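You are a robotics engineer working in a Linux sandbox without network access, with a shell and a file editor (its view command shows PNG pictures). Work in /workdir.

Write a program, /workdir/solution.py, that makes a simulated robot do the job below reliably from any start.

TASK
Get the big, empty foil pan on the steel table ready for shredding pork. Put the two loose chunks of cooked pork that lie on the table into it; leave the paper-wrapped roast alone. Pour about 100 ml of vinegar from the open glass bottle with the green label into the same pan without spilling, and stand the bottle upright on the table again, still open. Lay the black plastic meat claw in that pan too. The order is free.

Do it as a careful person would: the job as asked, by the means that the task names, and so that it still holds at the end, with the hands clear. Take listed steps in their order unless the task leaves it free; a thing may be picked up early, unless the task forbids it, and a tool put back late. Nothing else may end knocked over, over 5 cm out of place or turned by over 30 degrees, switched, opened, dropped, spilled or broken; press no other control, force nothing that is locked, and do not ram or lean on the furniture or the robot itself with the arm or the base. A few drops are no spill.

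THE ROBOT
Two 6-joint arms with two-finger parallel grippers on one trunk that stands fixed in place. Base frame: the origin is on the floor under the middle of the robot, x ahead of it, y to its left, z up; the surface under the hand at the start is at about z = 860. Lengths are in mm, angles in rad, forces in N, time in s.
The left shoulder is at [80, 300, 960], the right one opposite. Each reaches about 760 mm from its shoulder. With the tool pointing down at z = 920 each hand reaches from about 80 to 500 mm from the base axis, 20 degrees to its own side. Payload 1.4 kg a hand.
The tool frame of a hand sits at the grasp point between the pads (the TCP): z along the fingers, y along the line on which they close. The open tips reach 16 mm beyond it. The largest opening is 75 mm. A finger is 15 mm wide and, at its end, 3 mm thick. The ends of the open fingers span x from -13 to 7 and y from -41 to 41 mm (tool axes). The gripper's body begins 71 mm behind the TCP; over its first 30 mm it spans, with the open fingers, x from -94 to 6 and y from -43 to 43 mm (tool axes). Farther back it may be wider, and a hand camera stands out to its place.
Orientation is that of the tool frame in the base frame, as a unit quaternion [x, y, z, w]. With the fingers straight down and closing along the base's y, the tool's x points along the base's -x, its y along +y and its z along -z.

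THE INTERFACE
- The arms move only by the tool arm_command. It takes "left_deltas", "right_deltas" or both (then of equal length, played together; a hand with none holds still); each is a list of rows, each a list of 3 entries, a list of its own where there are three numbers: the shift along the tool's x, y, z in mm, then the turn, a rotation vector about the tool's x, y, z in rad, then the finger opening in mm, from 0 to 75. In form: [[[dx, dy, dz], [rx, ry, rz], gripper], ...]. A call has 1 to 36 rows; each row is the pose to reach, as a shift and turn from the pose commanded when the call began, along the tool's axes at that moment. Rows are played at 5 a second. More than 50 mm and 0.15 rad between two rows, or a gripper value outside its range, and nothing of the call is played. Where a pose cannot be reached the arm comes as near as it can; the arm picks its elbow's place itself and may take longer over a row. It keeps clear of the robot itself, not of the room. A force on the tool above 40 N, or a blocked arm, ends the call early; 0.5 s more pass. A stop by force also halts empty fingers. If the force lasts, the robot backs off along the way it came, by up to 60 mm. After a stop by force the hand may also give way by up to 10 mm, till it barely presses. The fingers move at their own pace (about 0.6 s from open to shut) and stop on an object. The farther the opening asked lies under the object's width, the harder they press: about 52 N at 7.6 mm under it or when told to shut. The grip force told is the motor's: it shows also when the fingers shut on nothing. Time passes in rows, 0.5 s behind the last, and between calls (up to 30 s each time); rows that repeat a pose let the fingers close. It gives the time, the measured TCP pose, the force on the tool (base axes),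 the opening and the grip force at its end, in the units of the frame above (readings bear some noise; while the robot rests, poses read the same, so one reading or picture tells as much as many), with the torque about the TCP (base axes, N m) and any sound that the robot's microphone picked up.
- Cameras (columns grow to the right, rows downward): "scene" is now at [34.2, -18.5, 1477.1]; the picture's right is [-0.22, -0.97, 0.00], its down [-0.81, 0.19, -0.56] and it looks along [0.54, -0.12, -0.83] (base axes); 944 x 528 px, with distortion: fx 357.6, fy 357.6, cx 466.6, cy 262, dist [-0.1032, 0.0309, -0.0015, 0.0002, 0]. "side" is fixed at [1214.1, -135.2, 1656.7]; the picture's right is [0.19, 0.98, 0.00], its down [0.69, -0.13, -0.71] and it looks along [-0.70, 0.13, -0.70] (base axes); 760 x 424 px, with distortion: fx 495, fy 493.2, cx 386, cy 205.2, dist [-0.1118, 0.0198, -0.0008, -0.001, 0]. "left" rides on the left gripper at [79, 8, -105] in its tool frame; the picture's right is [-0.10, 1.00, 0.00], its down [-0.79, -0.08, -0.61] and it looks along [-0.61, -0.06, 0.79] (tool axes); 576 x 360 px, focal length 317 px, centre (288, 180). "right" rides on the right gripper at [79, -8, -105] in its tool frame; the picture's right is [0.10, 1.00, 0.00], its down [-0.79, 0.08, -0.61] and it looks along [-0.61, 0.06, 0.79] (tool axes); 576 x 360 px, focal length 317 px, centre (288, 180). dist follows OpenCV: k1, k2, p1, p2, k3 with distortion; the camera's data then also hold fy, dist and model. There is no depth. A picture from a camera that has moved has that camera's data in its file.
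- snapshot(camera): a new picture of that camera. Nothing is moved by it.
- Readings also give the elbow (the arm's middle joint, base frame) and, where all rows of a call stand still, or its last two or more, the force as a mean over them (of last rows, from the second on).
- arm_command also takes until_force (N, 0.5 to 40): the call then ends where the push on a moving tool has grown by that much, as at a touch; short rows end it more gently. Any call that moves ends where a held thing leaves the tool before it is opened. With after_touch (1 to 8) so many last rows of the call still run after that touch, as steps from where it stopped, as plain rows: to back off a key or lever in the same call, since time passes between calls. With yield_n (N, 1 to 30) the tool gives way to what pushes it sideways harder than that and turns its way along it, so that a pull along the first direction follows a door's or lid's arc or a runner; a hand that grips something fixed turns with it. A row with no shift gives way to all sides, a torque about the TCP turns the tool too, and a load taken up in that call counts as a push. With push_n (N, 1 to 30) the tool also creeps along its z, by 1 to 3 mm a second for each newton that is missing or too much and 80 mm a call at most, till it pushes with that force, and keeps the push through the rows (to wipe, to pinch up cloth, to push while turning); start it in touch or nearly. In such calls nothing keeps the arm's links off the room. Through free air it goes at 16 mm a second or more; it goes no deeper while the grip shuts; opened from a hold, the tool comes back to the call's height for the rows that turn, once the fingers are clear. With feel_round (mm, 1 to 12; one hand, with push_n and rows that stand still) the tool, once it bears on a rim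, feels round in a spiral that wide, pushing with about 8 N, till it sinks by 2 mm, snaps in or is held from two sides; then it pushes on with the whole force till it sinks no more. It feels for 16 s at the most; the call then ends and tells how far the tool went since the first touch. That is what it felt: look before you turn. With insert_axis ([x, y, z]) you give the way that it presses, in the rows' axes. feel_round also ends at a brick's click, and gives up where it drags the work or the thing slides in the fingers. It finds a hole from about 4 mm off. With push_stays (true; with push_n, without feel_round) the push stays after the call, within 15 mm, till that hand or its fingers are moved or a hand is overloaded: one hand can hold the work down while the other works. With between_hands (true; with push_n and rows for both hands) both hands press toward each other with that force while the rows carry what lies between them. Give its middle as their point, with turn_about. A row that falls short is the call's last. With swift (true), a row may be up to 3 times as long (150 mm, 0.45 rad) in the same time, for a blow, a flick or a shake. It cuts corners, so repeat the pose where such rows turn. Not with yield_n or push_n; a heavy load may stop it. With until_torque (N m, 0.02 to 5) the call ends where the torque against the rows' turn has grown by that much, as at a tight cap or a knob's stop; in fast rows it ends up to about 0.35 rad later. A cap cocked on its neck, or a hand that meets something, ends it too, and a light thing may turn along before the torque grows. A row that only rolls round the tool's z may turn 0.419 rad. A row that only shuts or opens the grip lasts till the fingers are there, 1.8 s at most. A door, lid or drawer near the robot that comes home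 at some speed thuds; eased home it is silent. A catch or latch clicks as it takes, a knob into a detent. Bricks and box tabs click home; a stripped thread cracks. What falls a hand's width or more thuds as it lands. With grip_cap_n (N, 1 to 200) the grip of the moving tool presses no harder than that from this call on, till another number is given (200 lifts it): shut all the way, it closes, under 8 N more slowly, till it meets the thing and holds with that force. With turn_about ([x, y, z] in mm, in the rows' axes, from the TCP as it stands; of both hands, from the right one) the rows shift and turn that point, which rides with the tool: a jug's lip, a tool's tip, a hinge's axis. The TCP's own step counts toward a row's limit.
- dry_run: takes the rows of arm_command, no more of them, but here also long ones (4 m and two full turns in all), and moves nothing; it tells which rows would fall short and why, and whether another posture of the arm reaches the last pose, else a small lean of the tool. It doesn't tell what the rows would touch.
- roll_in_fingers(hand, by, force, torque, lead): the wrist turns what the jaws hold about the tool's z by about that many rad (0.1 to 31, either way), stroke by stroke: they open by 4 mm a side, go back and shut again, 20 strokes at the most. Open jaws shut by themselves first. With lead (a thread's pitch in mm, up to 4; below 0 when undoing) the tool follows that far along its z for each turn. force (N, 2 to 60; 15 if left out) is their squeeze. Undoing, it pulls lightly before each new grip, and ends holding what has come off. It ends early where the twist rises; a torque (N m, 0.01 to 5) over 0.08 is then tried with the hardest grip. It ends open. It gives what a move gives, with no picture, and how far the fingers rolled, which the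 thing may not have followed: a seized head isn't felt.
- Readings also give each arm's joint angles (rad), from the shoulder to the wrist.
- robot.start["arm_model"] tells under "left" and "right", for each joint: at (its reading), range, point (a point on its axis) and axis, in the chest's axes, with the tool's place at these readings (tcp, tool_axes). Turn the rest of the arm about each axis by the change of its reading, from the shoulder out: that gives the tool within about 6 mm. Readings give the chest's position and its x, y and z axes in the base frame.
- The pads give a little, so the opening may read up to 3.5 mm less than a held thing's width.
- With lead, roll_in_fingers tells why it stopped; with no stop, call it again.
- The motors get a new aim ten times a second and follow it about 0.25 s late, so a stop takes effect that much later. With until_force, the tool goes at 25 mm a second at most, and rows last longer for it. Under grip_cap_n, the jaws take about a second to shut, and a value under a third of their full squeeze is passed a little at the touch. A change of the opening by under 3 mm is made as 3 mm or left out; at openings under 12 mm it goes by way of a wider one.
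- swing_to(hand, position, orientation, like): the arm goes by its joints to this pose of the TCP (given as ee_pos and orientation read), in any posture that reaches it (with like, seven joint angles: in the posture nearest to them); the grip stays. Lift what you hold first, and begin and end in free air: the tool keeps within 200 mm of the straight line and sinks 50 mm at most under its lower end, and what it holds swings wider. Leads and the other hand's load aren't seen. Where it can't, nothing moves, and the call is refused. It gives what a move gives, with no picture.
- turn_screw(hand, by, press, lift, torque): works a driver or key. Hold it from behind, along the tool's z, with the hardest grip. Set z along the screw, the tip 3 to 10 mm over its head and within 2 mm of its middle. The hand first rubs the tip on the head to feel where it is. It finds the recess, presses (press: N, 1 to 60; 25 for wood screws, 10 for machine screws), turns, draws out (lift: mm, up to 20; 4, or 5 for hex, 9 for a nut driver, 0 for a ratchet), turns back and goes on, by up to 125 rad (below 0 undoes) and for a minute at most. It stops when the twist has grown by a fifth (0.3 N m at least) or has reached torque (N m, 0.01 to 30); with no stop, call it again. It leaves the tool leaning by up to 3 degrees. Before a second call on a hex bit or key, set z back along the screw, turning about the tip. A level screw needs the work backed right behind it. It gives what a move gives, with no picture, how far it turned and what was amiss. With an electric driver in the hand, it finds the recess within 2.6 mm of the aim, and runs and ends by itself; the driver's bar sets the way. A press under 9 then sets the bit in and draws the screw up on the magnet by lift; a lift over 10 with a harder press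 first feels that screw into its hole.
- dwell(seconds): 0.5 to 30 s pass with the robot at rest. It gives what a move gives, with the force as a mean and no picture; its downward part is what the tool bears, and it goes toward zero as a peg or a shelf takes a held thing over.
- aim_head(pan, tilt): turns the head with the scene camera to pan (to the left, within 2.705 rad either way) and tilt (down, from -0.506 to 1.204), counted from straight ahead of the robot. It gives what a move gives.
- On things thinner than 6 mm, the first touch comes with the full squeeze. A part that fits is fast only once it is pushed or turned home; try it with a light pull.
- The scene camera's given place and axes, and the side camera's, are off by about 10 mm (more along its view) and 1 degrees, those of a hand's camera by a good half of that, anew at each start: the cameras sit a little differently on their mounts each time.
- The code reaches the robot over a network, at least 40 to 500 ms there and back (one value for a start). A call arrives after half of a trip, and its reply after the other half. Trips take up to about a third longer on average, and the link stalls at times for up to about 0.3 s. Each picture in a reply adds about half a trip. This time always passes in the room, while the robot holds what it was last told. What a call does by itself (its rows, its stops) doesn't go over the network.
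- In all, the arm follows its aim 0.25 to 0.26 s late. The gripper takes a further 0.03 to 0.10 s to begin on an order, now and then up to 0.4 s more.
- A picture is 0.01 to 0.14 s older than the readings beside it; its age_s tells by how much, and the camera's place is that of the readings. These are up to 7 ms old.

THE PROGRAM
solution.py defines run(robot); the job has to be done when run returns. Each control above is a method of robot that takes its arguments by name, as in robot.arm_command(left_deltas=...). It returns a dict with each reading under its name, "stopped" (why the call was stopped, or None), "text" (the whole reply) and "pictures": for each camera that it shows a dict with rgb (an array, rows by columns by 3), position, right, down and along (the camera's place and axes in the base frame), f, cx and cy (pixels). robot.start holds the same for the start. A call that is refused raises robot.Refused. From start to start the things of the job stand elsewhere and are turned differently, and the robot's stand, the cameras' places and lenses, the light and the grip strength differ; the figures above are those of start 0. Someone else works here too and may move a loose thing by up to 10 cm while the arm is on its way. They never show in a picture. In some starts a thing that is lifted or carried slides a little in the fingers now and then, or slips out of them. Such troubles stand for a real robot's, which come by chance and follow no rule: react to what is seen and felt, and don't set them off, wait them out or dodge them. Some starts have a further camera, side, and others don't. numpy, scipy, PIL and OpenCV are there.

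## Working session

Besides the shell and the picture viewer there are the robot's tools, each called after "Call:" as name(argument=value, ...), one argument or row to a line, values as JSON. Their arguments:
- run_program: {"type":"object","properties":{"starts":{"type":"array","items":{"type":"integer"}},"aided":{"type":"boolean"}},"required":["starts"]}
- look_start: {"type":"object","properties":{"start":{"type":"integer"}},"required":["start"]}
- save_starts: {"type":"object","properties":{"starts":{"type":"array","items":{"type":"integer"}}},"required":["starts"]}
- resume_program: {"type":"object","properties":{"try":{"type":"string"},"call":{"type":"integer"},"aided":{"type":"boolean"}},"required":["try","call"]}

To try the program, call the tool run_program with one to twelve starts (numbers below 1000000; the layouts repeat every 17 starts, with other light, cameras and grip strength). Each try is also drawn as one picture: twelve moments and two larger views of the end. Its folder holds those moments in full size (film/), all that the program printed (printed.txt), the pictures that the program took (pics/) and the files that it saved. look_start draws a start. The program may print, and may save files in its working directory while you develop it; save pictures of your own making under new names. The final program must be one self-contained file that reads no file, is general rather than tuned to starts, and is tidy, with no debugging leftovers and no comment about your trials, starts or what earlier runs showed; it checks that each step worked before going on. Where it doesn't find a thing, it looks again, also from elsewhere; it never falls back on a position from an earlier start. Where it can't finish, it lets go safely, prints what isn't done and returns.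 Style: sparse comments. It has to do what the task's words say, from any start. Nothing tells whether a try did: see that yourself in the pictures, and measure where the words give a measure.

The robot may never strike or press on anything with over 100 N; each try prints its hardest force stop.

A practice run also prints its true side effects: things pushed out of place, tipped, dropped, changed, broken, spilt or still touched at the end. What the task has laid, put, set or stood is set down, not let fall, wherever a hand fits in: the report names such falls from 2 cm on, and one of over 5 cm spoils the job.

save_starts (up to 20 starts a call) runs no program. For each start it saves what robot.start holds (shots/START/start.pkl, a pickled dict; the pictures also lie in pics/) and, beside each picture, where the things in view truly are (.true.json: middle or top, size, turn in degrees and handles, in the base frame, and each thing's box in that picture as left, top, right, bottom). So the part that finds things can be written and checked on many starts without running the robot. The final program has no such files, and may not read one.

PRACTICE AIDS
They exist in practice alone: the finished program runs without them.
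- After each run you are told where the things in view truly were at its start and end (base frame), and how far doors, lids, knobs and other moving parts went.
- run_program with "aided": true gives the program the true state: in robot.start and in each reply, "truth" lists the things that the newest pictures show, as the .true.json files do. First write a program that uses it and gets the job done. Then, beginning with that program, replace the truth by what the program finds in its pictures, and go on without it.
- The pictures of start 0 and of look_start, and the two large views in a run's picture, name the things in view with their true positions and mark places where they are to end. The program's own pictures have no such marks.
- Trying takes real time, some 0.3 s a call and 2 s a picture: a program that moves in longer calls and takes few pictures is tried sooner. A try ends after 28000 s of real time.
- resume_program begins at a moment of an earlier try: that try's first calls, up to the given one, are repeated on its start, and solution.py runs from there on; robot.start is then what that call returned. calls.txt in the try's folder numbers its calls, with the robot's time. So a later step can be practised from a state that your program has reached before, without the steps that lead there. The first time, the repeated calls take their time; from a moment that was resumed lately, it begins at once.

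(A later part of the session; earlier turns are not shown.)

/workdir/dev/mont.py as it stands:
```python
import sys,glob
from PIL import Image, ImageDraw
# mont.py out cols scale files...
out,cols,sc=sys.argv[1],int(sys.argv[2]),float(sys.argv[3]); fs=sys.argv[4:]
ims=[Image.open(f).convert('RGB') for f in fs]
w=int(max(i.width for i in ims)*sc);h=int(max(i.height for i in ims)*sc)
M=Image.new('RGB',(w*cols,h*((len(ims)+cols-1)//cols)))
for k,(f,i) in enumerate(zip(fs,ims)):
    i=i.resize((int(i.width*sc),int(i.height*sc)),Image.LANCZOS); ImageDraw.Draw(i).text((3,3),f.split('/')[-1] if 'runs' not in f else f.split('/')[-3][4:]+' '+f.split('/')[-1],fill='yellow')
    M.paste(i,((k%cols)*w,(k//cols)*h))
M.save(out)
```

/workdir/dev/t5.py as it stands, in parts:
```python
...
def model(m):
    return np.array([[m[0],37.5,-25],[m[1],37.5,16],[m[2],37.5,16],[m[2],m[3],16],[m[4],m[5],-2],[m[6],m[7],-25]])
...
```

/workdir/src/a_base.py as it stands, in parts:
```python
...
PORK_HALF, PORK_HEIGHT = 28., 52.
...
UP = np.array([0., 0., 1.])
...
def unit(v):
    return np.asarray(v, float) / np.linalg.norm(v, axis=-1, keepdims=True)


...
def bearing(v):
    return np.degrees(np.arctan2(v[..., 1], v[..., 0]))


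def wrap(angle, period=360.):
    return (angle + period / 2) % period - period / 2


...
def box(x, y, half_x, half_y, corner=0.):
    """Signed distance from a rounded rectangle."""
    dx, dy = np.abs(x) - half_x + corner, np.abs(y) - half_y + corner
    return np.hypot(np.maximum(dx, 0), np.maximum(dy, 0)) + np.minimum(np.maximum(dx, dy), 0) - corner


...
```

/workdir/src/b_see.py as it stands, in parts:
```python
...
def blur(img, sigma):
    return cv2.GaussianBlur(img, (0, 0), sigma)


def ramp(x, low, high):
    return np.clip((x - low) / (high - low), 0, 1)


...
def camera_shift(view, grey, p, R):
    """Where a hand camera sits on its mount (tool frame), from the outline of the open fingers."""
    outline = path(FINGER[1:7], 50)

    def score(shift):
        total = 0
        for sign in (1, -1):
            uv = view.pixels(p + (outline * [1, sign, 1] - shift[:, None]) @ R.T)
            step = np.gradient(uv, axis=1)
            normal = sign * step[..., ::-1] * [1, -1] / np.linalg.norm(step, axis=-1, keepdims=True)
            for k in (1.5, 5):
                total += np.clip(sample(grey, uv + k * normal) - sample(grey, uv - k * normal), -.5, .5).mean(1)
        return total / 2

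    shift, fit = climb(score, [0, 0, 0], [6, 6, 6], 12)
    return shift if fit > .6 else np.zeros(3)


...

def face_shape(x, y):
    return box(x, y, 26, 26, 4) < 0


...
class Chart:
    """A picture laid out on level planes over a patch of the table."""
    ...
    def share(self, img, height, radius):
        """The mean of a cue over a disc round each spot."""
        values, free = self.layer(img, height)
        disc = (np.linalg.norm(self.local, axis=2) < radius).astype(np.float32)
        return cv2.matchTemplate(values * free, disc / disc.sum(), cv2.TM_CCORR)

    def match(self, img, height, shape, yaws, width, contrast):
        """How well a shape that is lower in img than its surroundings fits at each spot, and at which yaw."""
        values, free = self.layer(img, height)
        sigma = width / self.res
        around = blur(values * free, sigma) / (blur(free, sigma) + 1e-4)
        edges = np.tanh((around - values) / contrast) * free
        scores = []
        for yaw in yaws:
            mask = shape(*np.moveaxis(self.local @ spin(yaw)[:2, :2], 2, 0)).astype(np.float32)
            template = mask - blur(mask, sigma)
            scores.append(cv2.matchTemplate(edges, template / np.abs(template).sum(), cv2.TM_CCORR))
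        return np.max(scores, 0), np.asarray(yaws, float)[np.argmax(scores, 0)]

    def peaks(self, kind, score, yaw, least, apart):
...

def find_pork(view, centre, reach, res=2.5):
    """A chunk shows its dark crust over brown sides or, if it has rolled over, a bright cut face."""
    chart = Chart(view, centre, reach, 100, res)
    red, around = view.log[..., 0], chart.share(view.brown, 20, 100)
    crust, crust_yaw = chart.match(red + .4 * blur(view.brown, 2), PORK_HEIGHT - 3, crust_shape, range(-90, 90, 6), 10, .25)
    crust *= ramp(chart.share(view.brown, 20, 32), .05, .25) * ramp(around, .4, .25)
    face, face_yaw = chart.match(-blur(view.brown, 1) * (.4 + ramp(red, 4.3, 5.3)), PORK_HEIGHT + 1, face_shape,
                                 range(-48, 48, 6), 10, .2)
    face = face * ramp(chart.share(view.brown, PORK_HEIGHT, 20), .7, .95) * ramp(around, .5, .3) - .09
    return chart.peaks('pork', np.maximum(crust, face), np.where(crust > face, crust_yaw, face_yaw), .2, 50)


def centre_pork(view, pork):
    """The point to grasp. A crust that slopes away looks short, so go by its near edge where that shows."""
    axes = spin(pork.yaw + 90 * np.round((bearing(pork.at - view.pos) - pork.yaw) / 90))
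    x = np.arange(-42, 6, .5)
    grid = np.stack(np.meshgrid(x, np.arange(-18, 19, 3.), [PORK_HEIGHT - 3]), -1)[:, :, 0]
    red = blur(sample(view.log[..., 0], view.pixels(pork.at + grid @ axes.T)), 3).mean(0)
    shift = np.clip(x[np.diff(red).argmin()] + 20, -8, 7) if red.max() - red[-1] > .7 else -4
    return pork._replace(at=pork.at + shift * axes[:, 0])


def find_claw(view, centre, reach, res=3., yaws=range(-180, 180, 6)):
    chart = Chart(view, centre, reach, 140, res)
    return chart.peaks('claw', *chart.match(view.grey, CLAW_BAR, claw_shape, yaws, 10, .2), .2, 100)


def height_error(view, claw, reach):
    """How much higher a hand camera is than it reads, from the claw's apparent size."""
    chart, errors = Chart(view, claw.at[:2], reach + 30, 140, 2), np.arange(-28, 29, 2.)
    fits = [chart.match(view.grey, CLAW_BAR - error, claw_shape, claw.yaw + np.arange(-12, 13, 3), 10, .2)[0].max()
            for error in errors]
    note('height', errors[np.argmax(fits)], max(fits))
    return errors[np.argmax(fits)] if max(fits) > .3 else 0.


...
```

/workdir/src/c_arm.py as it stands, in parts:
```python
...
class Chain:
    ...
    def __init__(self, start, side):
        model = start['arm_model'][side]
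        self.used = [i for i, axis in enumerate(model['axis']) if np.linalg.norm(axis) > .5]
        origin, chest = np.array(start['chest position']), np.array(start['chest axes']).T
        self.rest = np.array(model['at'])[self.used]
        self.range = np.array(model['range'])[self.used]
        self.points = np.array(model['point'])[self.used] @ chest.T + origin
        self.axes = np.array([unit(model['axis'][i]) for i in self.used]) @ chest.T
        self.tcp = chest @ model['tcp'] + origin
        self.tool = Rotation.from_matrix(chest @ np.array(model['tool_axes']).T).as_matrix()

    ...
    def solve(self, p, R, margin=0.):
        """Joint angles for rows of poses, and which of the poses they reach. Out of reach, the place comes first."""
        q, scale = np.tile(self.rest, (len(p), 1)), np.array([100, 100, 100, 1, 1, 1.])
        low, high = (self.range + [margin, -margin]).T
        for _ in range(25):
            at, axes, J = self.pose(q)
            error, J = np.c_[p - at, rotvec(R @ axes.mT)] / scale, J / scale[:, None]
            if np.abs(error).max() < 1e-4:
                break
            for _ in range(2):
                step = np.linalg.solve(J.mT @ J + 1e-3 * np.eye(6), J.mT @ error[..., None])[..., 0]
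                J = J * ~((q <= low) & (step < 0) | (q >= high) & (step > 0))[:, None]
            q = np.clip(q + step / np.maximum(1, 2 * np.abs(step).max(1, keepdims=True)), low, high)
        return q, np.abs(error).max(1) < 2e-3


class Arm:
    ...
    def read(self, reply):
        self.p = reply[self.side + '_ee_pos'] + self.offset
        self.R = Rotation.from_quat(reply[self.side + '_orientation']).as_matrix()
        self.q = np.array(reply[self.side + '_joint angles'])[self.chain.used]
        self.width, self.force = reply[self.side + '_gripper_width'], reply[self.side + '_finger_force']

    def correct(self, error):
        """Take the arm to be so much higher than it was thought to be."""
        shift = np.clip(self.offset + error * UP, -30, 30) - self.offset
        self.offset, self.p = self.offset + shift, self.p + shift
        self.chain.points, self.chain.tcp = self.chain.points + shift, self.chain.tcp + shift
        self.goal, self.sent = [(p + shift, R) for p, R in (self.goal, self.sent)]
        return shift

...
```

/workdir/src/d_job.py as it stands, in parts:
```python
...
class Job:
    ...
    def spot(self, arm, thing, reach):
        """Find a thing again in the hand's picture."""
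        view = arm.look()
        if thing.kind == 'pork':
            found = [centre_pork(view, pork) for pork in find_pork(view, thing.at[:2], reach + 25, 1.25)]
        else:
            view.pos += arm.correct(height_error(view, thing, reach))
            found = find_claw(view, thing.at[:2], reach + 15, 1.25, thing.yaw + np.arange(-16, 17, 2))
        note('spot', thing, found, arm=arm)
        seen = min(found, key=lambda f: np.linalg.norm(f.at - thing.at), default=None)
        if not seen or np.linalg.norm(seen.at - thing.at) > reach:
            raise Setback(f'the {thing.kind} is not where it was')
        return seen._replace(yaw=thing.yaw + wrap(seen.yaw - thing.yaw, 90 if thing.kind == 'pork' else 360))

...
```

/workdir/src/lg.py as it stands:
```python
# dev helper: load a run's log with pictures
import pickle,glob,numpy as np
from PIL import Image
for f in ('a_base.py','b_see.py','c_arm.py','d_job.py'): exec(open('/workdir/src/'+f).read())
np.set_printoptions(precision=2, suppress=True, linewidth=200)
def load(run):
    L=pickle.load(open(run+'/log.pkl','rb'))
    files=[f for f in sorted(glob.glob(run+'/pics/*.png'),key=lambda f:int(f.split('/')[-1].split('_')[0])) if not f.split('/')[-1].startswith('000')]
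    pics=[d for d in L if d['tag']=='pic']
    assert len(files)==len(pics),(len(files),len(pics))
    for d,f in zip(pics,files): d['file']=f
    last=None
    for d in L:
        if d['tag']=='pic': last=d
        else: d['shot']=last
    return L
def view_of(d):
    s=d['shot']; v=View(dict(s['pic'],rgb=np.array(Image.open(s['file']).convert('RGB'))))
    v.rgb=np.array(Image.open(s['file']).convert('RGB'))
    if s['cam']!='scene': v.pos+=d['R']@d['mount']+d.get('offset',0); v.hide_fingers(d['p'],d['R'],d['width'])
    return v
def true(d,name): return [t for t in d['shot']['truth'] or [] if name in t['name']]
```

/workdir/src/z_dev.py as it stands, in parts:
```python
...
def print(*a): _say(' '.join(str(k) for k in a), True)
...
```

View /workdir/dev/m.png

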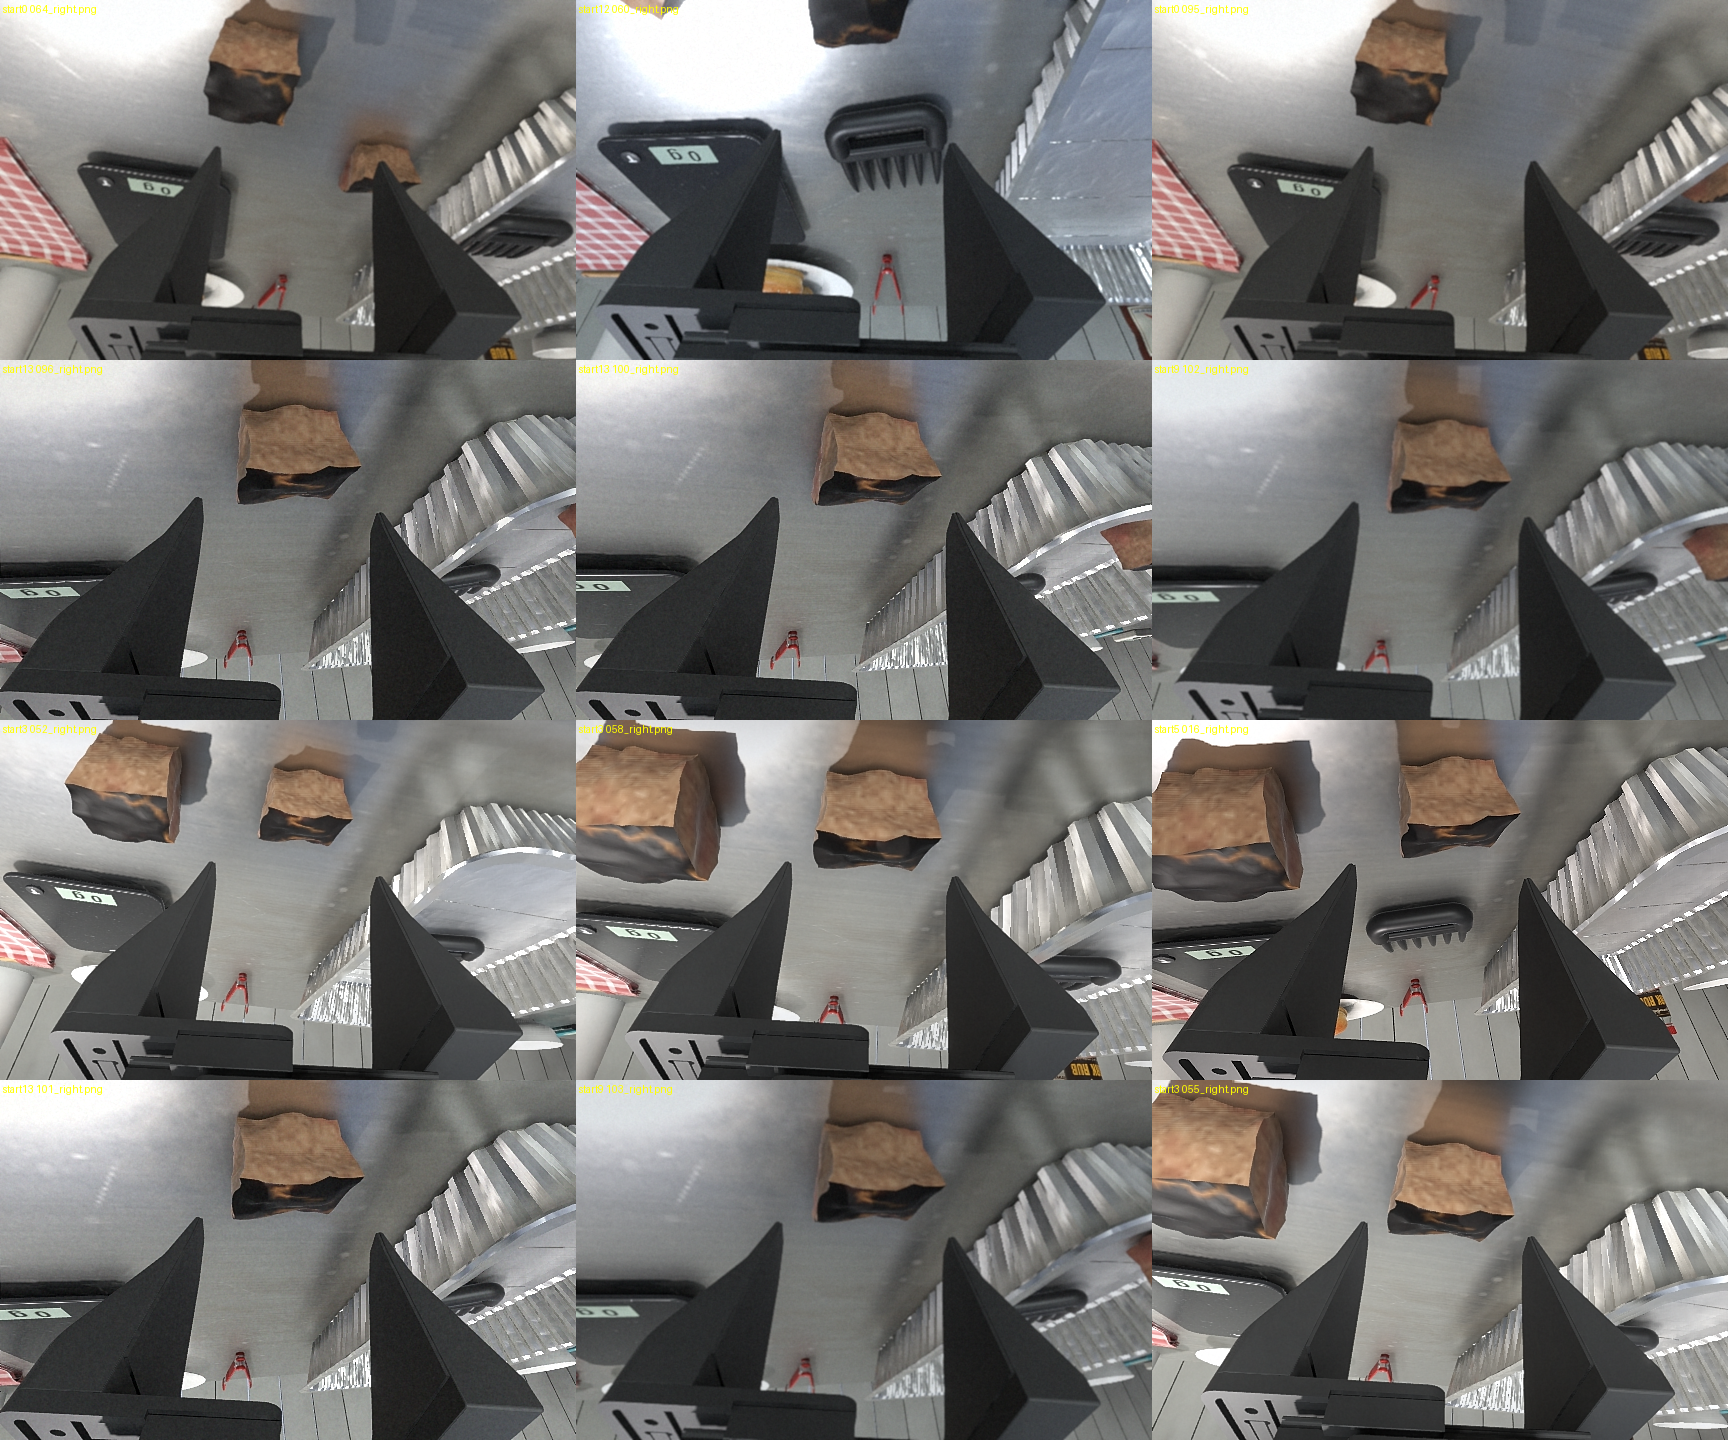

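```bash
cd /workdir/src && cat > t29.py <<'EOF'
exec(open('lg.py').read())
from collections import defaultdict
S=pickle.load(open('porks.pkl','rb'))
def fp(view, centre, reach, res, depths):
    chart = Chart(view, centre, reach, 100, res)
    red, around = view.log[..., 0], chart.share(view.brown, 20, 100)
    M=[chart.match(red + .4 * blur(view.brown, 2), PORK_HEIGHT - 3, lambda x,y: box(x,y,k,25,6)<0, range(-90, 90, 6), 10, .25) for k in depths]
    crust=np.max([m[0] for m in M],0); crust_yaw=np.choose(np.argmax([m[0] for m in M],0),[m[1] for m in M])
    crust *= ramp(chart.share(view.brown, 20, 32), .05, .25) * ramp(around, .4, .25)
    face, face_yaw = chart.match(-blur(view.brown, 1) * (.4 + ramp(red, 4.3, 5.3)), PORK_HEIGHT + 1, face_shape, range(-48, 48, 6), 10, .2)
    face = face * ramp(chart.share(view.brown, PORK_HEIGHT, 20), .7, .95) * ramp(around, .5, .3) - .09
    return chart.peaks('pork', np.maximum(crust, face), np.where(crust > face, crust_yaw, face_yaw), .15, 50)
G=defaultdict(list)
for i,(r,d,th,t) in enumerate(S):
    if np.linalg.norm(t['centre'][:2]-th[1][:2])>40 or i in(26,74,107) or i%2: continue
    v=view_of(d)
    for depths in ((21,),(17,),(21,13),(21,15)):
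        fs=[centre_pork(v,f) for f in fp(v,th[1][:2],60,1.25,depths)]
        f=min(fs,key=lambda f:np.linalg.norm(f.at[:2]-t['centre'][:2]))
        other=max([0]+[g.score for g in fs if g is not f and np.linalg.norm(g.at-f.at)<70])
        G[t['size'][0],t['tilt']>30,depths].append(np.r_[f.at[:2]-t['centre'][:2],wrap(f.yaw-t['yaw'],90),f.score*100,(f.score-other)*100])
for k in sorted(G,key=str):
    A=np.array(G[k]); print(k,len(A),np.percentile(A,[0,10,50,90,100],axis=0).T.round(0).astype(int).tolist())
EOF
time python t29.py
```

```text
(55.0, False, (17,)) 27 [[-4, 0, 4, 12, 17], [-16, -10, -2, 0, 2], [-12, -6, 6, 6, 36], [39, 41, 46, 53, 54], [8, 19, 31, 45, 51]]
(55.0, False, (21, 13)) 27 [[-1, 0, 5, 10, 13], [-19, -15, -2, 1, 1], [-24, -18, 0, 6, 6], [43, 44, 48, 54, 57], [13, 21, 30, 39, 45]]
(55.0, False, (21, 15)) 27 [[-1, 0, 5, 11, 13], [-18, -14, -2, 0, 1], [-24, -18, 0, 6, 6], [43, 44, 48, 55, 57], [13, 21, 31, 44, 45]]
(55.0, False, (21,)) 27 [[-4, -1, 4, 10, 13], [-8, -6, -2, 0, 1], [0, 0, 0, 6, 12], [43, 44, 46, 53, 54], [13, 20, 38, 51, 53]]
(55.0, True, (17,)) 6 [[-8, -3, 2, 7, 7], [-10, -8, 0, 2, 2], [-43, -40, 8, 28, 41], [35, 38, 46, 51, 51], [19, 27, 38, 46, 49]]
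(55.0, True, (21, 13)) 6 [[-8, -3, 4, 14, 22], [-10, -8, -2, 2, 2], [-43, -20, 14, 38, 41], [16, 28, 46, 51, 51], [-25, -3, 33, 42, 43]]
(55.0, True, (21, 15)) 6 [[-24, -16, 2, 7, 7], [-10, -8, 0, 5, 7], [-43, -22, 8, 28, 41], [38, 39, 46, 51, 51], [18, 26, 39, 46, 49]]
(55.0, True, (21,)) 6 [[-8, -3, 2, 7, 7], [-10, -8, 0, 2, 2], [-43, -40, 8, 28, 41], [35, 38, 46, 51, 51], [19, 27, 42, 50, 51]]
(65.0, False, (17,)) 40 [[-22, -17, -11, -6, -4], [-6, -5, -1, 2, 8], [-1, 0, 0, 6, 24], [18, 29, 41, 47, 59], [-14, 22, 40, 47, 59]]
(65.0, False, (21, 13)) 40 [[-19, -17, -12, -6, -3], [-6, -4, 0, 3, 9], [0, 6, 6, 12, 14], [40, 47, 50, 60, 61], [30, 41, 49, 60, 60]]
(65.0, False, (21, 15)) 40 [[-19, -17, -12, -5, -3], [-6, -5, -1, 2, 8], [-1, 0, 4, 6, 8], [33, 39, 47, 56, 60], [25, 32, 46, 56, 60]]
(65.0, False, (21,)) 40 [[-22, -17, -13, -5, 0], [-6, -5, -1, 2, 8], [-12, -6, 0, 6, 12], [22, 25, 29, 33, 41], [-9, 24, 28, 33, 41]]
(65.0, True, (17,)) 8 [[-20, -18, 1, 22, 24], [-12, -8, 3, 12, 13], [1, 1, 4, 8, 12], [36, 41, 46, 49, 50], [16, 22, 31, 48, 50]]
(65.0, True, (21, 13)) 8 [[-20, -18, 2, 22, 25], [-12, -8, 2, 13, 16], [1, 1, 4, 7, 7], [36, 37, 41, 46, 46], [14, 17, 26, 41, 46]]
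(65.0, True, (21, 15)) 8 [[-20, -18, 1, 22, 24], [-12, -8, 3, 12, 13], [1, 1, 1, 8, 12], [36, 41, 46, 51, 54], [14, 20, 29, 51, 54]]
(65.0, True, (21,)) 8 [[-20, -18, 3, 22, 24], [-12, -8, 1, 13, 15], [-11, -3, 4, 8, 12], [26, 27, 34, 45, 46], [14, 20, 26, 29, 31]]
real	0m58.494s
user	0m58.311s
sys	0m0.211s
```

```bash
cd /workdir/src && python - <<'EOF'
s=open('t29.py').read()
s=s.replace("lambda x,y: box(x,y,k,25,6)<0, range(-90, 90, 6), 10, .25) for k in depths]","lambda x,y: box(x,y,k,25,6)<0, range(-90, 90, 6) if k==21 else bearing(centre-view.pos[:2])+np.arange(-42,43,6), 10, .25) for k in depths[:2]]\n    if len(M)>1: M[1]=(M[1][0]-depths[2],M[1][1])")
s=s.replace("((21,),(17,),(21,13),(21,15))","((21,13,0),(21,13,.08),(21,15,.05))")
open('t29.py','w').write(s)
EOF
time python t29.py
```

```text
(55.0, False, (21, 13, 0)) 27 [[-4, 0, 4, 10, 13], [-8, -6, -2, 0, 1], [-18, -16, 0, 6, 6], [43, 44, 47, 54, 55], [13, 20, 30, 39, 45]]
(55.0, False, (21, 13, 0.08)) 27 [[-4, -1, 4, 10, 13], [-8, -6, -2, 0, 1], [0, 0, 0, 6, 12], [43, 44, 46, 53, 54], [13, 20, 38, 51, 53]]
(55.0, False, (21, 15, 0.05)) 27 [[-4, -1, 4, 10, 13], [-8, -6, -2, 0, 1], [0, 0, 0, 6, 12], [43, 44, 46, 53, 54], [13, 20, 38, 51, 53]]
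(55.0, True, (21, 13, 0)) 6 [[-8, -3, 2, 7, 7], [-10, -8, 0, 2, 2], [-43, -40, 8, 28, 41], [35, 38, 46, 51, 51], [19, 19, 31, 47, 51]]
(55.0, True, (21, 13, 0.08)) 6 [[-8, -3, 2, 7, 7], [-10, -8, 0, 2, 2], [-43, -40, 8, 28, 41], [35, 38, 46, 51, 51], [19, 27, 42, 50, 51]]
(55.0, True, (21, 15, 0.05)) 6 [[-8, -3, 2, 7, 7], [-10, -8, 0, 2, 2], [-43, -40, 8, 28, 41], [35, 38, 46, 51, 51], [19, 27, 42, 50, 51]]
(65.0, False, (21, 13, 0)) 40 [[-20, -17, -12, -6, -3], [-5, -4, 0, 3, 10], [-2, 4, 6, 10, 13], [40, 47, 50, 60, 61], [32, 40, 49, 60, 61]]
(65.0, False, (21, 13, 0.08)) 40 [[-20, -17, -12, -6, -3], [-5, -4, 0, 3, 10], [-2, 4, 6, 10, 13], [32, 39, 42, 52, 53], [29, 39, 42, 52, 53]]
(65.0, False, (21, 15, 0.05)) 40 [[-19, -17, -12, -5, -3], [-5, -4, -1, 2, 8], [-3, 1, 6, 9, 10], [26, 33, 41, 52, 55], [24, 31, 41, 52, 55]]
(65.0, True, (21, 13, 0)) 8 [[-20, -18, 3, 22, 24], [-12, -8, 1, 13, 15], [-11, -3, 4, 8, 12], [26, 27, 34, 45, 46], [6, 9, 24, 27, 29]]
(65.0, True, (21, 13, 0.08)) 8 [[-20, -18, 3, 22, 24], [-12, -8, 1, 13, 15], [-11, -3, 4, 8, 12], [26, 27, 34, 45, 46], [14, 20, 26, 29, 31]]
(65.0, True, (21, 15, 0.05)) 8 [[-20, -18, 3, 22, 24], [-12, -8, 1, 13, 15], [-11, -3, 4, 8, 12], [26, 27, 34, 45, 46], [14, 20, 26, 29, 31]]
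real	0m46.093s
user	0m46.021s
sys	0m0.120s
```

```bash
cd /workdir/src && cat t3.py && (python t3.py 1 > /tmp/before.txt 2>&1; tail -30 /tmp/before.txt) && python - <<'EOF'
def sub(f,a,b,n=1):
    s=open(f).read(); assert s.count(a)==n,(f,a,s.count(a)); open(f,'w').write(s.replace(a,b))
sub('b_see.py','''def face_shape(x, y):''','''def band_shape(x, y):
    return box(x, y, 13, 25, 6) < 0


def face_shape(x, y):''')
sub('b_see.py','''def find_pork(view, centre, reach, res=2.5):''','''def better(first, second):
    """Of two maps of score and yaw, the better one at each spot."""
    return np.where(first[0] > second[0], first, second)


def find_pork(view, centre, reach, close=False):''')
s=open('b_see.py').read()
a=s.index("    chart = Chart(view, centre, reach, 100, res)\n    red, around"); b=s.index("\n\ndef centre_pork")
s=s[:a]+'''    chart = Chart(view, centre, reach, 100, 1.25 if close else 2.5)
    red, brown, around = view.log[..., 0], view.brown, chart.share(view.brown, 20, 100)
    dark, bright = red + .4 * blur(brown, 2), blur(brown, 1) * (.4 + ramp(red, 4.3, 5.3))
    crust = chart.match(dark, PORK_HEIGHT - 3, crust_shape, range(-90, 90, 6), .25)
    if close:
        # Seen from low down, a crust that slopes away shrinks to a band.
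        band = chart.match(dark, PORK_HEIGHT - 3, band_shape, bearing(centre - view.pos[:2]) + range(-42, 43, 6), .25)
        band[0] -= .08
        crust = better(crust, band)
    crust[0] *= ramp(chart.share(brown, 20, 32), .05, .25) * ramp(around, .4, .25)
    face = chart.match(-bright, PORK_HEIGHT + 1, face_shape, range(-48, 48, 6), .2)
    face[0] = face[0] * ramp(chart.share(brown, PORK_HEIGHT, 20), .7, .95) * ramp(around, .5, .3) - .09
    return chart.peaks('pork', *better(crust, face), .2, 50)
'''+s[b:]
open('b_see.py','w').write(s)
sub('b_see.py','def match(self, img, height, shape, yaws, width, contrast):','def match(self, img, height, shape, yaws, contrast):')
sub('b_see.py','sigma = width / self.res','sigma = 10 / self.res')
sub('b_see.py','return np.max(scores, 0), np.asarray(yaws, float)[np.argmax(scores, 0)]','return np.array([np.max(scores, 0), np.asarray(yaws)[np.argmax(scores, 0)]])')
sub('b_see.py','claw_shape, yaws, 10, .2)','claw_shape, yaws, .2)')
sub('b_see.py','np.arange(-12, 13, 3), 10, .2)','np.arange(-12, 13, 3), .2)')
sub('d_job.py','find_pork(view, thing.at[:2], reach + 25, 1.25)','find_pork(view, thing.at[:2], reach + 25, True)')
sub('d_job.py','''            view.pos += arm.correct(height_error(view, thing, reach))
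''','''            error = height_error(view, thing, reach)
            view.pos += error * UP
            arm.correct(.6 * (arm.offset + error * UP))  # The rest of that error comes from the camera's tilt.
''')
sub('c_arm.py','''    def correct(self, error):
        """Take the arm to be so much higher than it was thought to be."""
        shift = np.clip(self.offset + error * UP, -30, 30) - self.offset
        self.offset, self.p = self.offset + shift, self.p + shift
''','''    def correct(self, offset):
        """From now on, take the arm to be this far from where it reads."""
        shift = offset - self.offset
        self.offset, self.p = offset, self.p + shift
''')
sub('c_arm.py','''        return shift
''','')
sub('c_arm.py','''        self.tcp = chest @ model['tcp'] + origin
''','''        self.range[2, 0] = self.rest[2] - np.arccos(np.dot(*unit(np.diff(self.points[1:4], axis=0)))) + .1
        self.tcp = chest @ model['tcp'] + origin
''')
sub('c_arm.py','''        low, high = (self.range + [margin, -margin]).T
''','''        low, high = (self.range + margin * np.outer(CAUTION, [1, -1])).T
''')
sub('c_arm.py','''TRIM = ''','''CAUTION = np.array([1., 1, 7.5, 1, 1, 1])  # A nearly straight elbow makes the tool lurch.
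TRIM = ''')
EOF
python t3.py 1 > /tmp/after.txt 2>&1; echo; tail -30 /tmp/after.txt
```

```text
exec(open('lg.py').read())
import time,sys
S=pickle.load(open('../shots/0/start.pkl','rb'))
N=[]
def note(*a,**k): N.append(a)
class Rb: start=S
J=Job(Rb); L,Ra=J.arms; rng=np.random.default_rng(int(sys.argv[1]))
for dy,noise,move in [(d,0,0) for d in (0,100,-100)]+[(d,1,0) for d in (0,100,100,100,-100)]+[(d,1,1) for d in (0,0,100,100,100,-100,-100)]:
  e=noise*rng.uniform(-25,25,2); t=time.time()
  T=lambda k,x,y,a,d=dy:Thing(k,np.array([x+e[0],y+d+e[1],860.]),a+noise*rng.uniform(-6,6),1)
  J.things=[T('pan',630,-10,0),T('pork',436,-260,0),T('pork',432,-380,0),T('claw',585,-273,8),T('bottle',550,280,0)]
  s=''
  while move:
    i=rng.integers(0,4); m=J.things[i]._replace(at=J.things[i].at+spin(rng.uniform(0,360))[:,0]*rng.uniform(60,100),yaw=J.things[i].yaw+rng.uniform(-25,25)*(i>0))
    th=J.things[:i]+[m]+J.things[i+1:]
    if all(clearance([o for o in th if o is not k],(k.at+outline(k)+[0,0,50 if k.kind=='pork' else 20])[None])[0]>5 and depth_in(th[0],k.at)<-50 for k in th[1:4]): s='%s%s '%(m.kind,(m.at-J.things[i].at)[:2].round()); J.things=th; break
  for _ in range(3):
    gs=[plan_grasp(Ra,th,J.things[0],[o for o in J.things if o is not th],0) for th in J.all('claw')+J.all('pork') if not J.in_pan(th)]
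    gs=sorted((g for g in gs if np.isfinite(g.merit)),key=lambda g:-g.merit-15*(g.thing.kind=='claw'))
    if not gs: s+='UNREACHABLE'; break
    g=gs[0]
    try: _,p,R,laid,pts=plan_release(gs,J.things[0],[o for o in J.things[1:] if o is not g.thing])
    except Setback: s+='NOPLACE'; break
    oth=[o for o in J.things[1:] if o is not g.thing]; pan=J.things[0]
    J.things=[laid if o is g.thing else o for o in J.things]
    s+='| %s m%.0f l%.0f r%.0f wall%.0f oth%.0f h%.0f %s'%(g.thing.kind,g.merit,np.degrees(np.arccos(-g.R[2,2])),np.degrees(Ra.chain.solve(g.p[None],g.R[None])[0][0,-1]),min(depth_in(pan,pts[:25]).min()+5,clearance([pan],pts[None])[0]),min(99,clearance(oth,pts[None])[0]),pts[:25,2].mean()-860,np.array(local(J.things[0],p)[:2]).round().astype(int))
  try: plan_pour(L,tool(-50,75),J.things[0],J.things[1:4]); s+=' pour%.0f %s'%(N[-1][1],np.array(local(J.things[0],N[-1][2])[:2]).round().astype(int))
  except Setback: s+=' NOPOUR'
  print(dy,e.round().astype(int),s,'%.1fs'%(time.time()-t))
0 [0 0] | claw m14 l18 r80 wall35 oth99 h0 [-60 -12]| pork m15 l18 r6 wall26 oth47 h10 [-156  -48]| pork m15 l18 r-11 wall32 oth23 h5 [-144   48] pour85 [80 40] 5.6s
100 [0 0] | claw m14 l25 r90 wall17 oth99 h16 [-24   0]| pork m16 l25 r3 wall28 oth60 h10 [-156   48]| pork m16 l25 r20 wall35 oth24 h8 [-96 -36] pour83 [120  40] 5.7s
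-100 [0 0] | claw m15 l12 r70 wall35 oth99 h0 [-48 -12]| pork m16 l12 r-8 wall30 oth30 h0 [-120  -48]| pork m16 l12 r-24 wall33 oth25 h0 [-144   36] pour73 [-60   0] 5.3s
0 [-11  -1] | claw m14 l12 r79 wall36 oth99 h9 [-48 -12]| pork m15 l12 r-14 wall28 oth49 h0 [-144  -48]| pork m11 l25 r1 wall36 oth22 h0 [-132   36] pour89 [100  40] 5.2s
100 [-17  23] | claw m14 l25 r90 wall35 oth99 h10 [-60   0]| pork m16 l25 r5 wall27 oth38 h10 [-156   36]| pork m16 l25 r28 wall23 oth28 h10 [-156  -60] pour96 [120 -20] 5.4s
100 [ 21 -23] | claw m14 l25 r86 wall23 oth99 h0 [-72 -24]| pork m16 l25 r5 wall26 oth31 h10 [-156   48]| pork m16 l25 r17 wall24 oth23 h5 [-156  -48] pour96 [80 20] 5.5s
100 [  5 -12] | claw m14 l25 r86 wall35 oth99 h0 [-72 -12]| pork m16 l25 r1 wall27 oth30 h10 [-156   48]| pork m16 l25 r18 wall26 oth24 h10 [-156  -48] pour95 [100  20] 5.7s
-100 [16  9] | claw m15 l12 r75 wall35 oth99 h0 [-60 -12]| pork m15 l12 r-25 wall30 oth38 h0 [-144  -48]| pork m13 l12 r-3 wall33 oth21 h0 [-144   36] pour68 [-60 -20] 5.9s
0 [18 18] pork[-59. -71.] | claw m14 l18 r88 wall32 oth99 h0 [-72 -12]| pork m15 l18 r-39 wall31 oth22 h5 [-144   48]| pork m12 l32 r9 wall23 oth25 h5 [-156  -48] pour91 [80 40] 5.9s
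0 [-17  -1] claw[86. 36.] | claw m5 l27 r-70 wall30 oth99 h0 [-36  12]| pork m15 l12 r-13 wall25 oth70 h5 [-156   48]| pork m11 l17 r3 wall35 oth24 h0 [-120  -36] pour81 [100  40] 6.1s
100 [-6 -9] claw[-57.  31.] | claw m6 l12 r93 wall26 oth99 h25 [-36   0]| pork m16 l25 r3 wall27 oth53 h10 [-156   48]| pork m15 l25 r23 wall35 oth23 h8 [-108  -36] pour88 [120  40] 6.5s
100 [-6 11] pork[-65. -18.] | claw m14 l25 r90 wall22 oth99 h0 [-72 -24]| pork m16 l25 r-0 wall32 oth27 h15 [-156   48]| pork m16 l25 r0 wall25 oth24 h9 [-156  -48] pour97 [100 -20] 6.7s
100 [-13 -12] pork[-55.  54.] | claw m14 l25 r-83 wall20 oth99 h9 [  0 -48]| pork m15 l25 r-2 wall28 oth77 h10 [-156   48]| pork m15 l25 r24 wall22 oth30 h0 [-108  -48] pour94 [-60  40] 6.7s
-100 [-2  4] pan[21. 68.] | claw m14 l18 r71 wall35 oth98 h8 [-36   0]| pork m16 l18 r-10 wall27 oth25 h0 [-108  -36]| pork m15 l18 r-22 wall27 oth23 h0 [-144   48] pour76 [-60 -20] 6.0s
-100 [-9  4] pork[-68.   5.] | claw m15 l12 r67 wall35 oth99 h0 [-60 -12]| pork m16 l12 r-14 wall28 oth33 h0 [-144   48]| pork m9 l17 r-14 wall30 oth31 h4 [-144  -48] pour67 [-60  40] 6.4s

0 [0 0] | claw m14 l18 r80 wall23 oth99 h0 [-60 -24]| pork m15 l18 r6 wall26 oth45 h10 [-156  -48]| pork m15 l18 r-11 wall32 oth30 h5 [-144   48] pour76 [80 60] 6.5s
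100 [0 0] | claw m14 l25 r90 wall16 oth99 h16 [-36   0]| pork m16 l25 r3 wall31 oth46 h15 [-156   48]| pork m16 l25 r20 wall23 oth24 h5 [-156  -48] pour85 [ 80 -40] 6.4s
-100 [0 0] | claw m15 l12 r70 wall35 oth99 h0 [-60 -12]| pork m16 l12 r-8 wall30 oth30 h0 [-132  -48]| pork m16 l12 r-24 wall30 oth23 h5 [-144   48] pour67 [-60   0] 6.1s
0 [-11  -1] | claw m14 l12 r79 wall36 oth99 h9 [-48 -12]| pork m15 l12 r-14 wall28 oth49 h0 [-144  -48]| pork m11 l25 r1 wall36 oth22 h0 [-132   36] pour78 [80 40] 5.9s
100 [-17  23] | claw m14 l25 r90 wall35 oth99 h10 [-60   0]| pork m16 l25 r5 wall31 oth36 h15 [-156   48]| pork m16 l25 r28 wall27 oth37 h15 [-156  -60] pour95 [100 -20] 5.7s
100 [ 21 -23] | claw m14 l25 r86 wall39 oth99 h10 [-72   0]| pork m16 l25 r5 wall30 oth25 h15 [-156   48]| pork m16 l25 r17 wall24 oth23 h5 [-156  -48] pour85 [80 40] 5.8s
100 [  5 -12] | claw m14 l25 r86 wall42 oth99 h10 [-60   0]| pork m16 l25 r1 wall27 oth41 h10 [-156   48]| pork m16 l25 r18 wall26 oth24 h10 [-156  -48] pour88 [100  40] 5.7s
-100 [16  9] | claw m13 l18 r75 wall36 oth99 h0 [-48 -12]| pork m15 l12 r-25 wall30 oth50 h0 [-144  -48]| pork m13 l12 r-3 wall32 oth34 h5 [-144   48] pour74 [-60 -20] 5.8s
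0 [18 18] pork[-59. -71.] | claw m14 l18 r88 wall38 oth99 h10 [-60 -12]| pork m15 l18 r-39 wall31 oth33 h5 [-144   48]| pork m12 l32 r9 wall25 oth25 h4 [-144  -48] pour74 [60 40] 5.5s
0 [-17  -1] claw[86. 36.] | claw m1 l27 r102 wall31 oth99 h0 [-24  12]| pork m15 l12 r-13 wall25 oth82 h5 [-156   48]| pork m11 l17 r3 wall35 oth28 h0 [-108  -36] pour85 [-60  40] 5.9s
100 [-6 -9] claw[-57.  31.] | claw m6 l12 r93 wall25 oth99 h25 [-48   0]| pork m16 l25 r3 wall27 oth40 h10 [-156   48]| pork m15 l25 r23 wall25 oth25 h10 [-156  -48] pour90 [100  40] 5.6s
100 [-6 11] pork[-65. -18.] | claw m14 l25 r90 wall22 oth99 h0 [-84 -24]| pork m16 l25 r-0 wall21 oth28 h15 [-168   60]| pork m16 l25 r0 wall23 oth22 h5 [-156  -48] pour97 [ 80 -20] 6.1s
100 [-13 -12] pork[-55.  54.] | claw m14 l25 r-83 wall20 oth99 h9 [-24 -48]| pork m15 l25 r-2 wall37 oth34 h9 [-132   36]| pork m15 l25 r24 wall26 oth24 h10 [-156  -60] pour88 [100  40] 5.6s
-100 [-2  4] pan[21. 68.] | claw m14 l18 r71 wall36 oth99 h8 [-48 -12]| pork m16 l18 r-10 wall32 oth59 h13 [-156  -48]| pork m15 l18 r-22 wall31 oth34 h5 [-144   48] pour73 [-60 -40] 5.8s
-100 [-9  4] pork[-68.   5.] | claw m15 l12 r67 wall35 oth99 h0 [-60 -12]| pork m16 l12 r-14 wall28 oth33 h0 [-144   48]| pork m9 l17 r-14 wall30 oth31 h4 [-144  -48] pour67 [-60  40] 5.9s
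```

```bash
cd /workdir/src && cat > t30.py <<'EOF'
exec(open('lg.py').read())
fs=[]
for r in ('019_start12','019_start3','019_start13','019_start2','018_start9','018_start0','018_start1','014_start5','014_start7'):
    L=load('../runs/'+r); G=[d for d in L if d['tag']=='gauge']
    print(r,'label',[(float(d['a'][2]),round(float(d['a'][3]),2)) for d in G[::2]][:14])
    d=[d for d in L if d['tag']=='sip'][3]; fs.append(d['shot']['file'][3:])
import os; os.system('cd ..; python dev/mont.py dev/m.png 3 1 '+' '.join(fs))
EOF
python t30.py
```

```text
019_start12 label [(25.75, 0.09), (25.0, 0.11), (24.75, 0.08), (22.0, 0.03), (22.0, 0.02), (23.0, 0.02), (22.75, 0.03), (23.0, 0.01), (23.0, 0.02), (23.0, 0.05)]
019_start3 label [(19.5, 0.16), (19.0, 0.17), (19.25, 0.16), (19.5, 0.18), (19.25, 0.17), (19.25, 0.17), (19.5, 0.17), (19.5, 0.17), (19.5, 0.19)]
019_start13 label [(22.0, 0.2), (22.25, 0.2), (21.75, 0.23), (21.0, 0.24), (21.25, 0.24), (21.0, 0.25), (20.75, 0.26), (20.75, 0.24), (21.0, 0.25), (22.0, 0.24)]
019_start2 label [(23.5, 0.16), (23.25, 0.22), (23.5, 0.22), (23.5, 0.2), (23.25, 0.18), (23.25, 0.18), (23.5, 0.19), (23.5, 0.18), (23.25, 0.2), (23.25, 0.21)]
018_start9 label [(17.0, 0.29), (17.0, 0.29), (17.25, 0.2), (15.25, 0.21), (3.75, 0.15), (3.5, 0.16), (3.75, 0.17), (-1.25, 0.08), (2.25, 0.15), (20.75, 0.21), (24.25, 0.25), (24.25, 0.21), (17.5, 0.2), (18.0, 0.19)]
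018_start0 label [(26.0, 0.2), (26.0, 0.16), (26.0, 0.18), (22.0, 0.21), (24.75, 0.2), (24.75, 0.2), (25.25, 0.2), (20.0, 0.19), (20.25, 0.18), (20.75, 0.2), (25.5, 0.2)]
018_start1 label [(22.5, 0.22), (22.25, 0.19), (22.5, 0.24), (22.25, 0.22), (22.0, 0.23), (22.25, 0.24), (22.25, 0.23), (16.5, 0.22), (16.75, 0.21), (16.0, 0.21), (15.0, 0.18), (14.25, 0.17), (13.0, 0.22)]
014_start5 label [(19.75, 0.19), (18.75, 0.14), (19.25, 0.15), (19.5, 0.14), (19.5, 0.14), (19.25, 0.14), (19.5, 0.15), (19.25, 0.14), (19.25, 0.14), (18.75, 0.13)]
014_start7 label [(15.5, 0.11), (15.0, 0.12), (13.25, 0.12), (15.25, 0.12), (15.25, 0.12), (15.0, 0.12), (15.0, 0.12), (14.75, 0.11), (14.5, 0.12), (14.75, 0.12)]
```

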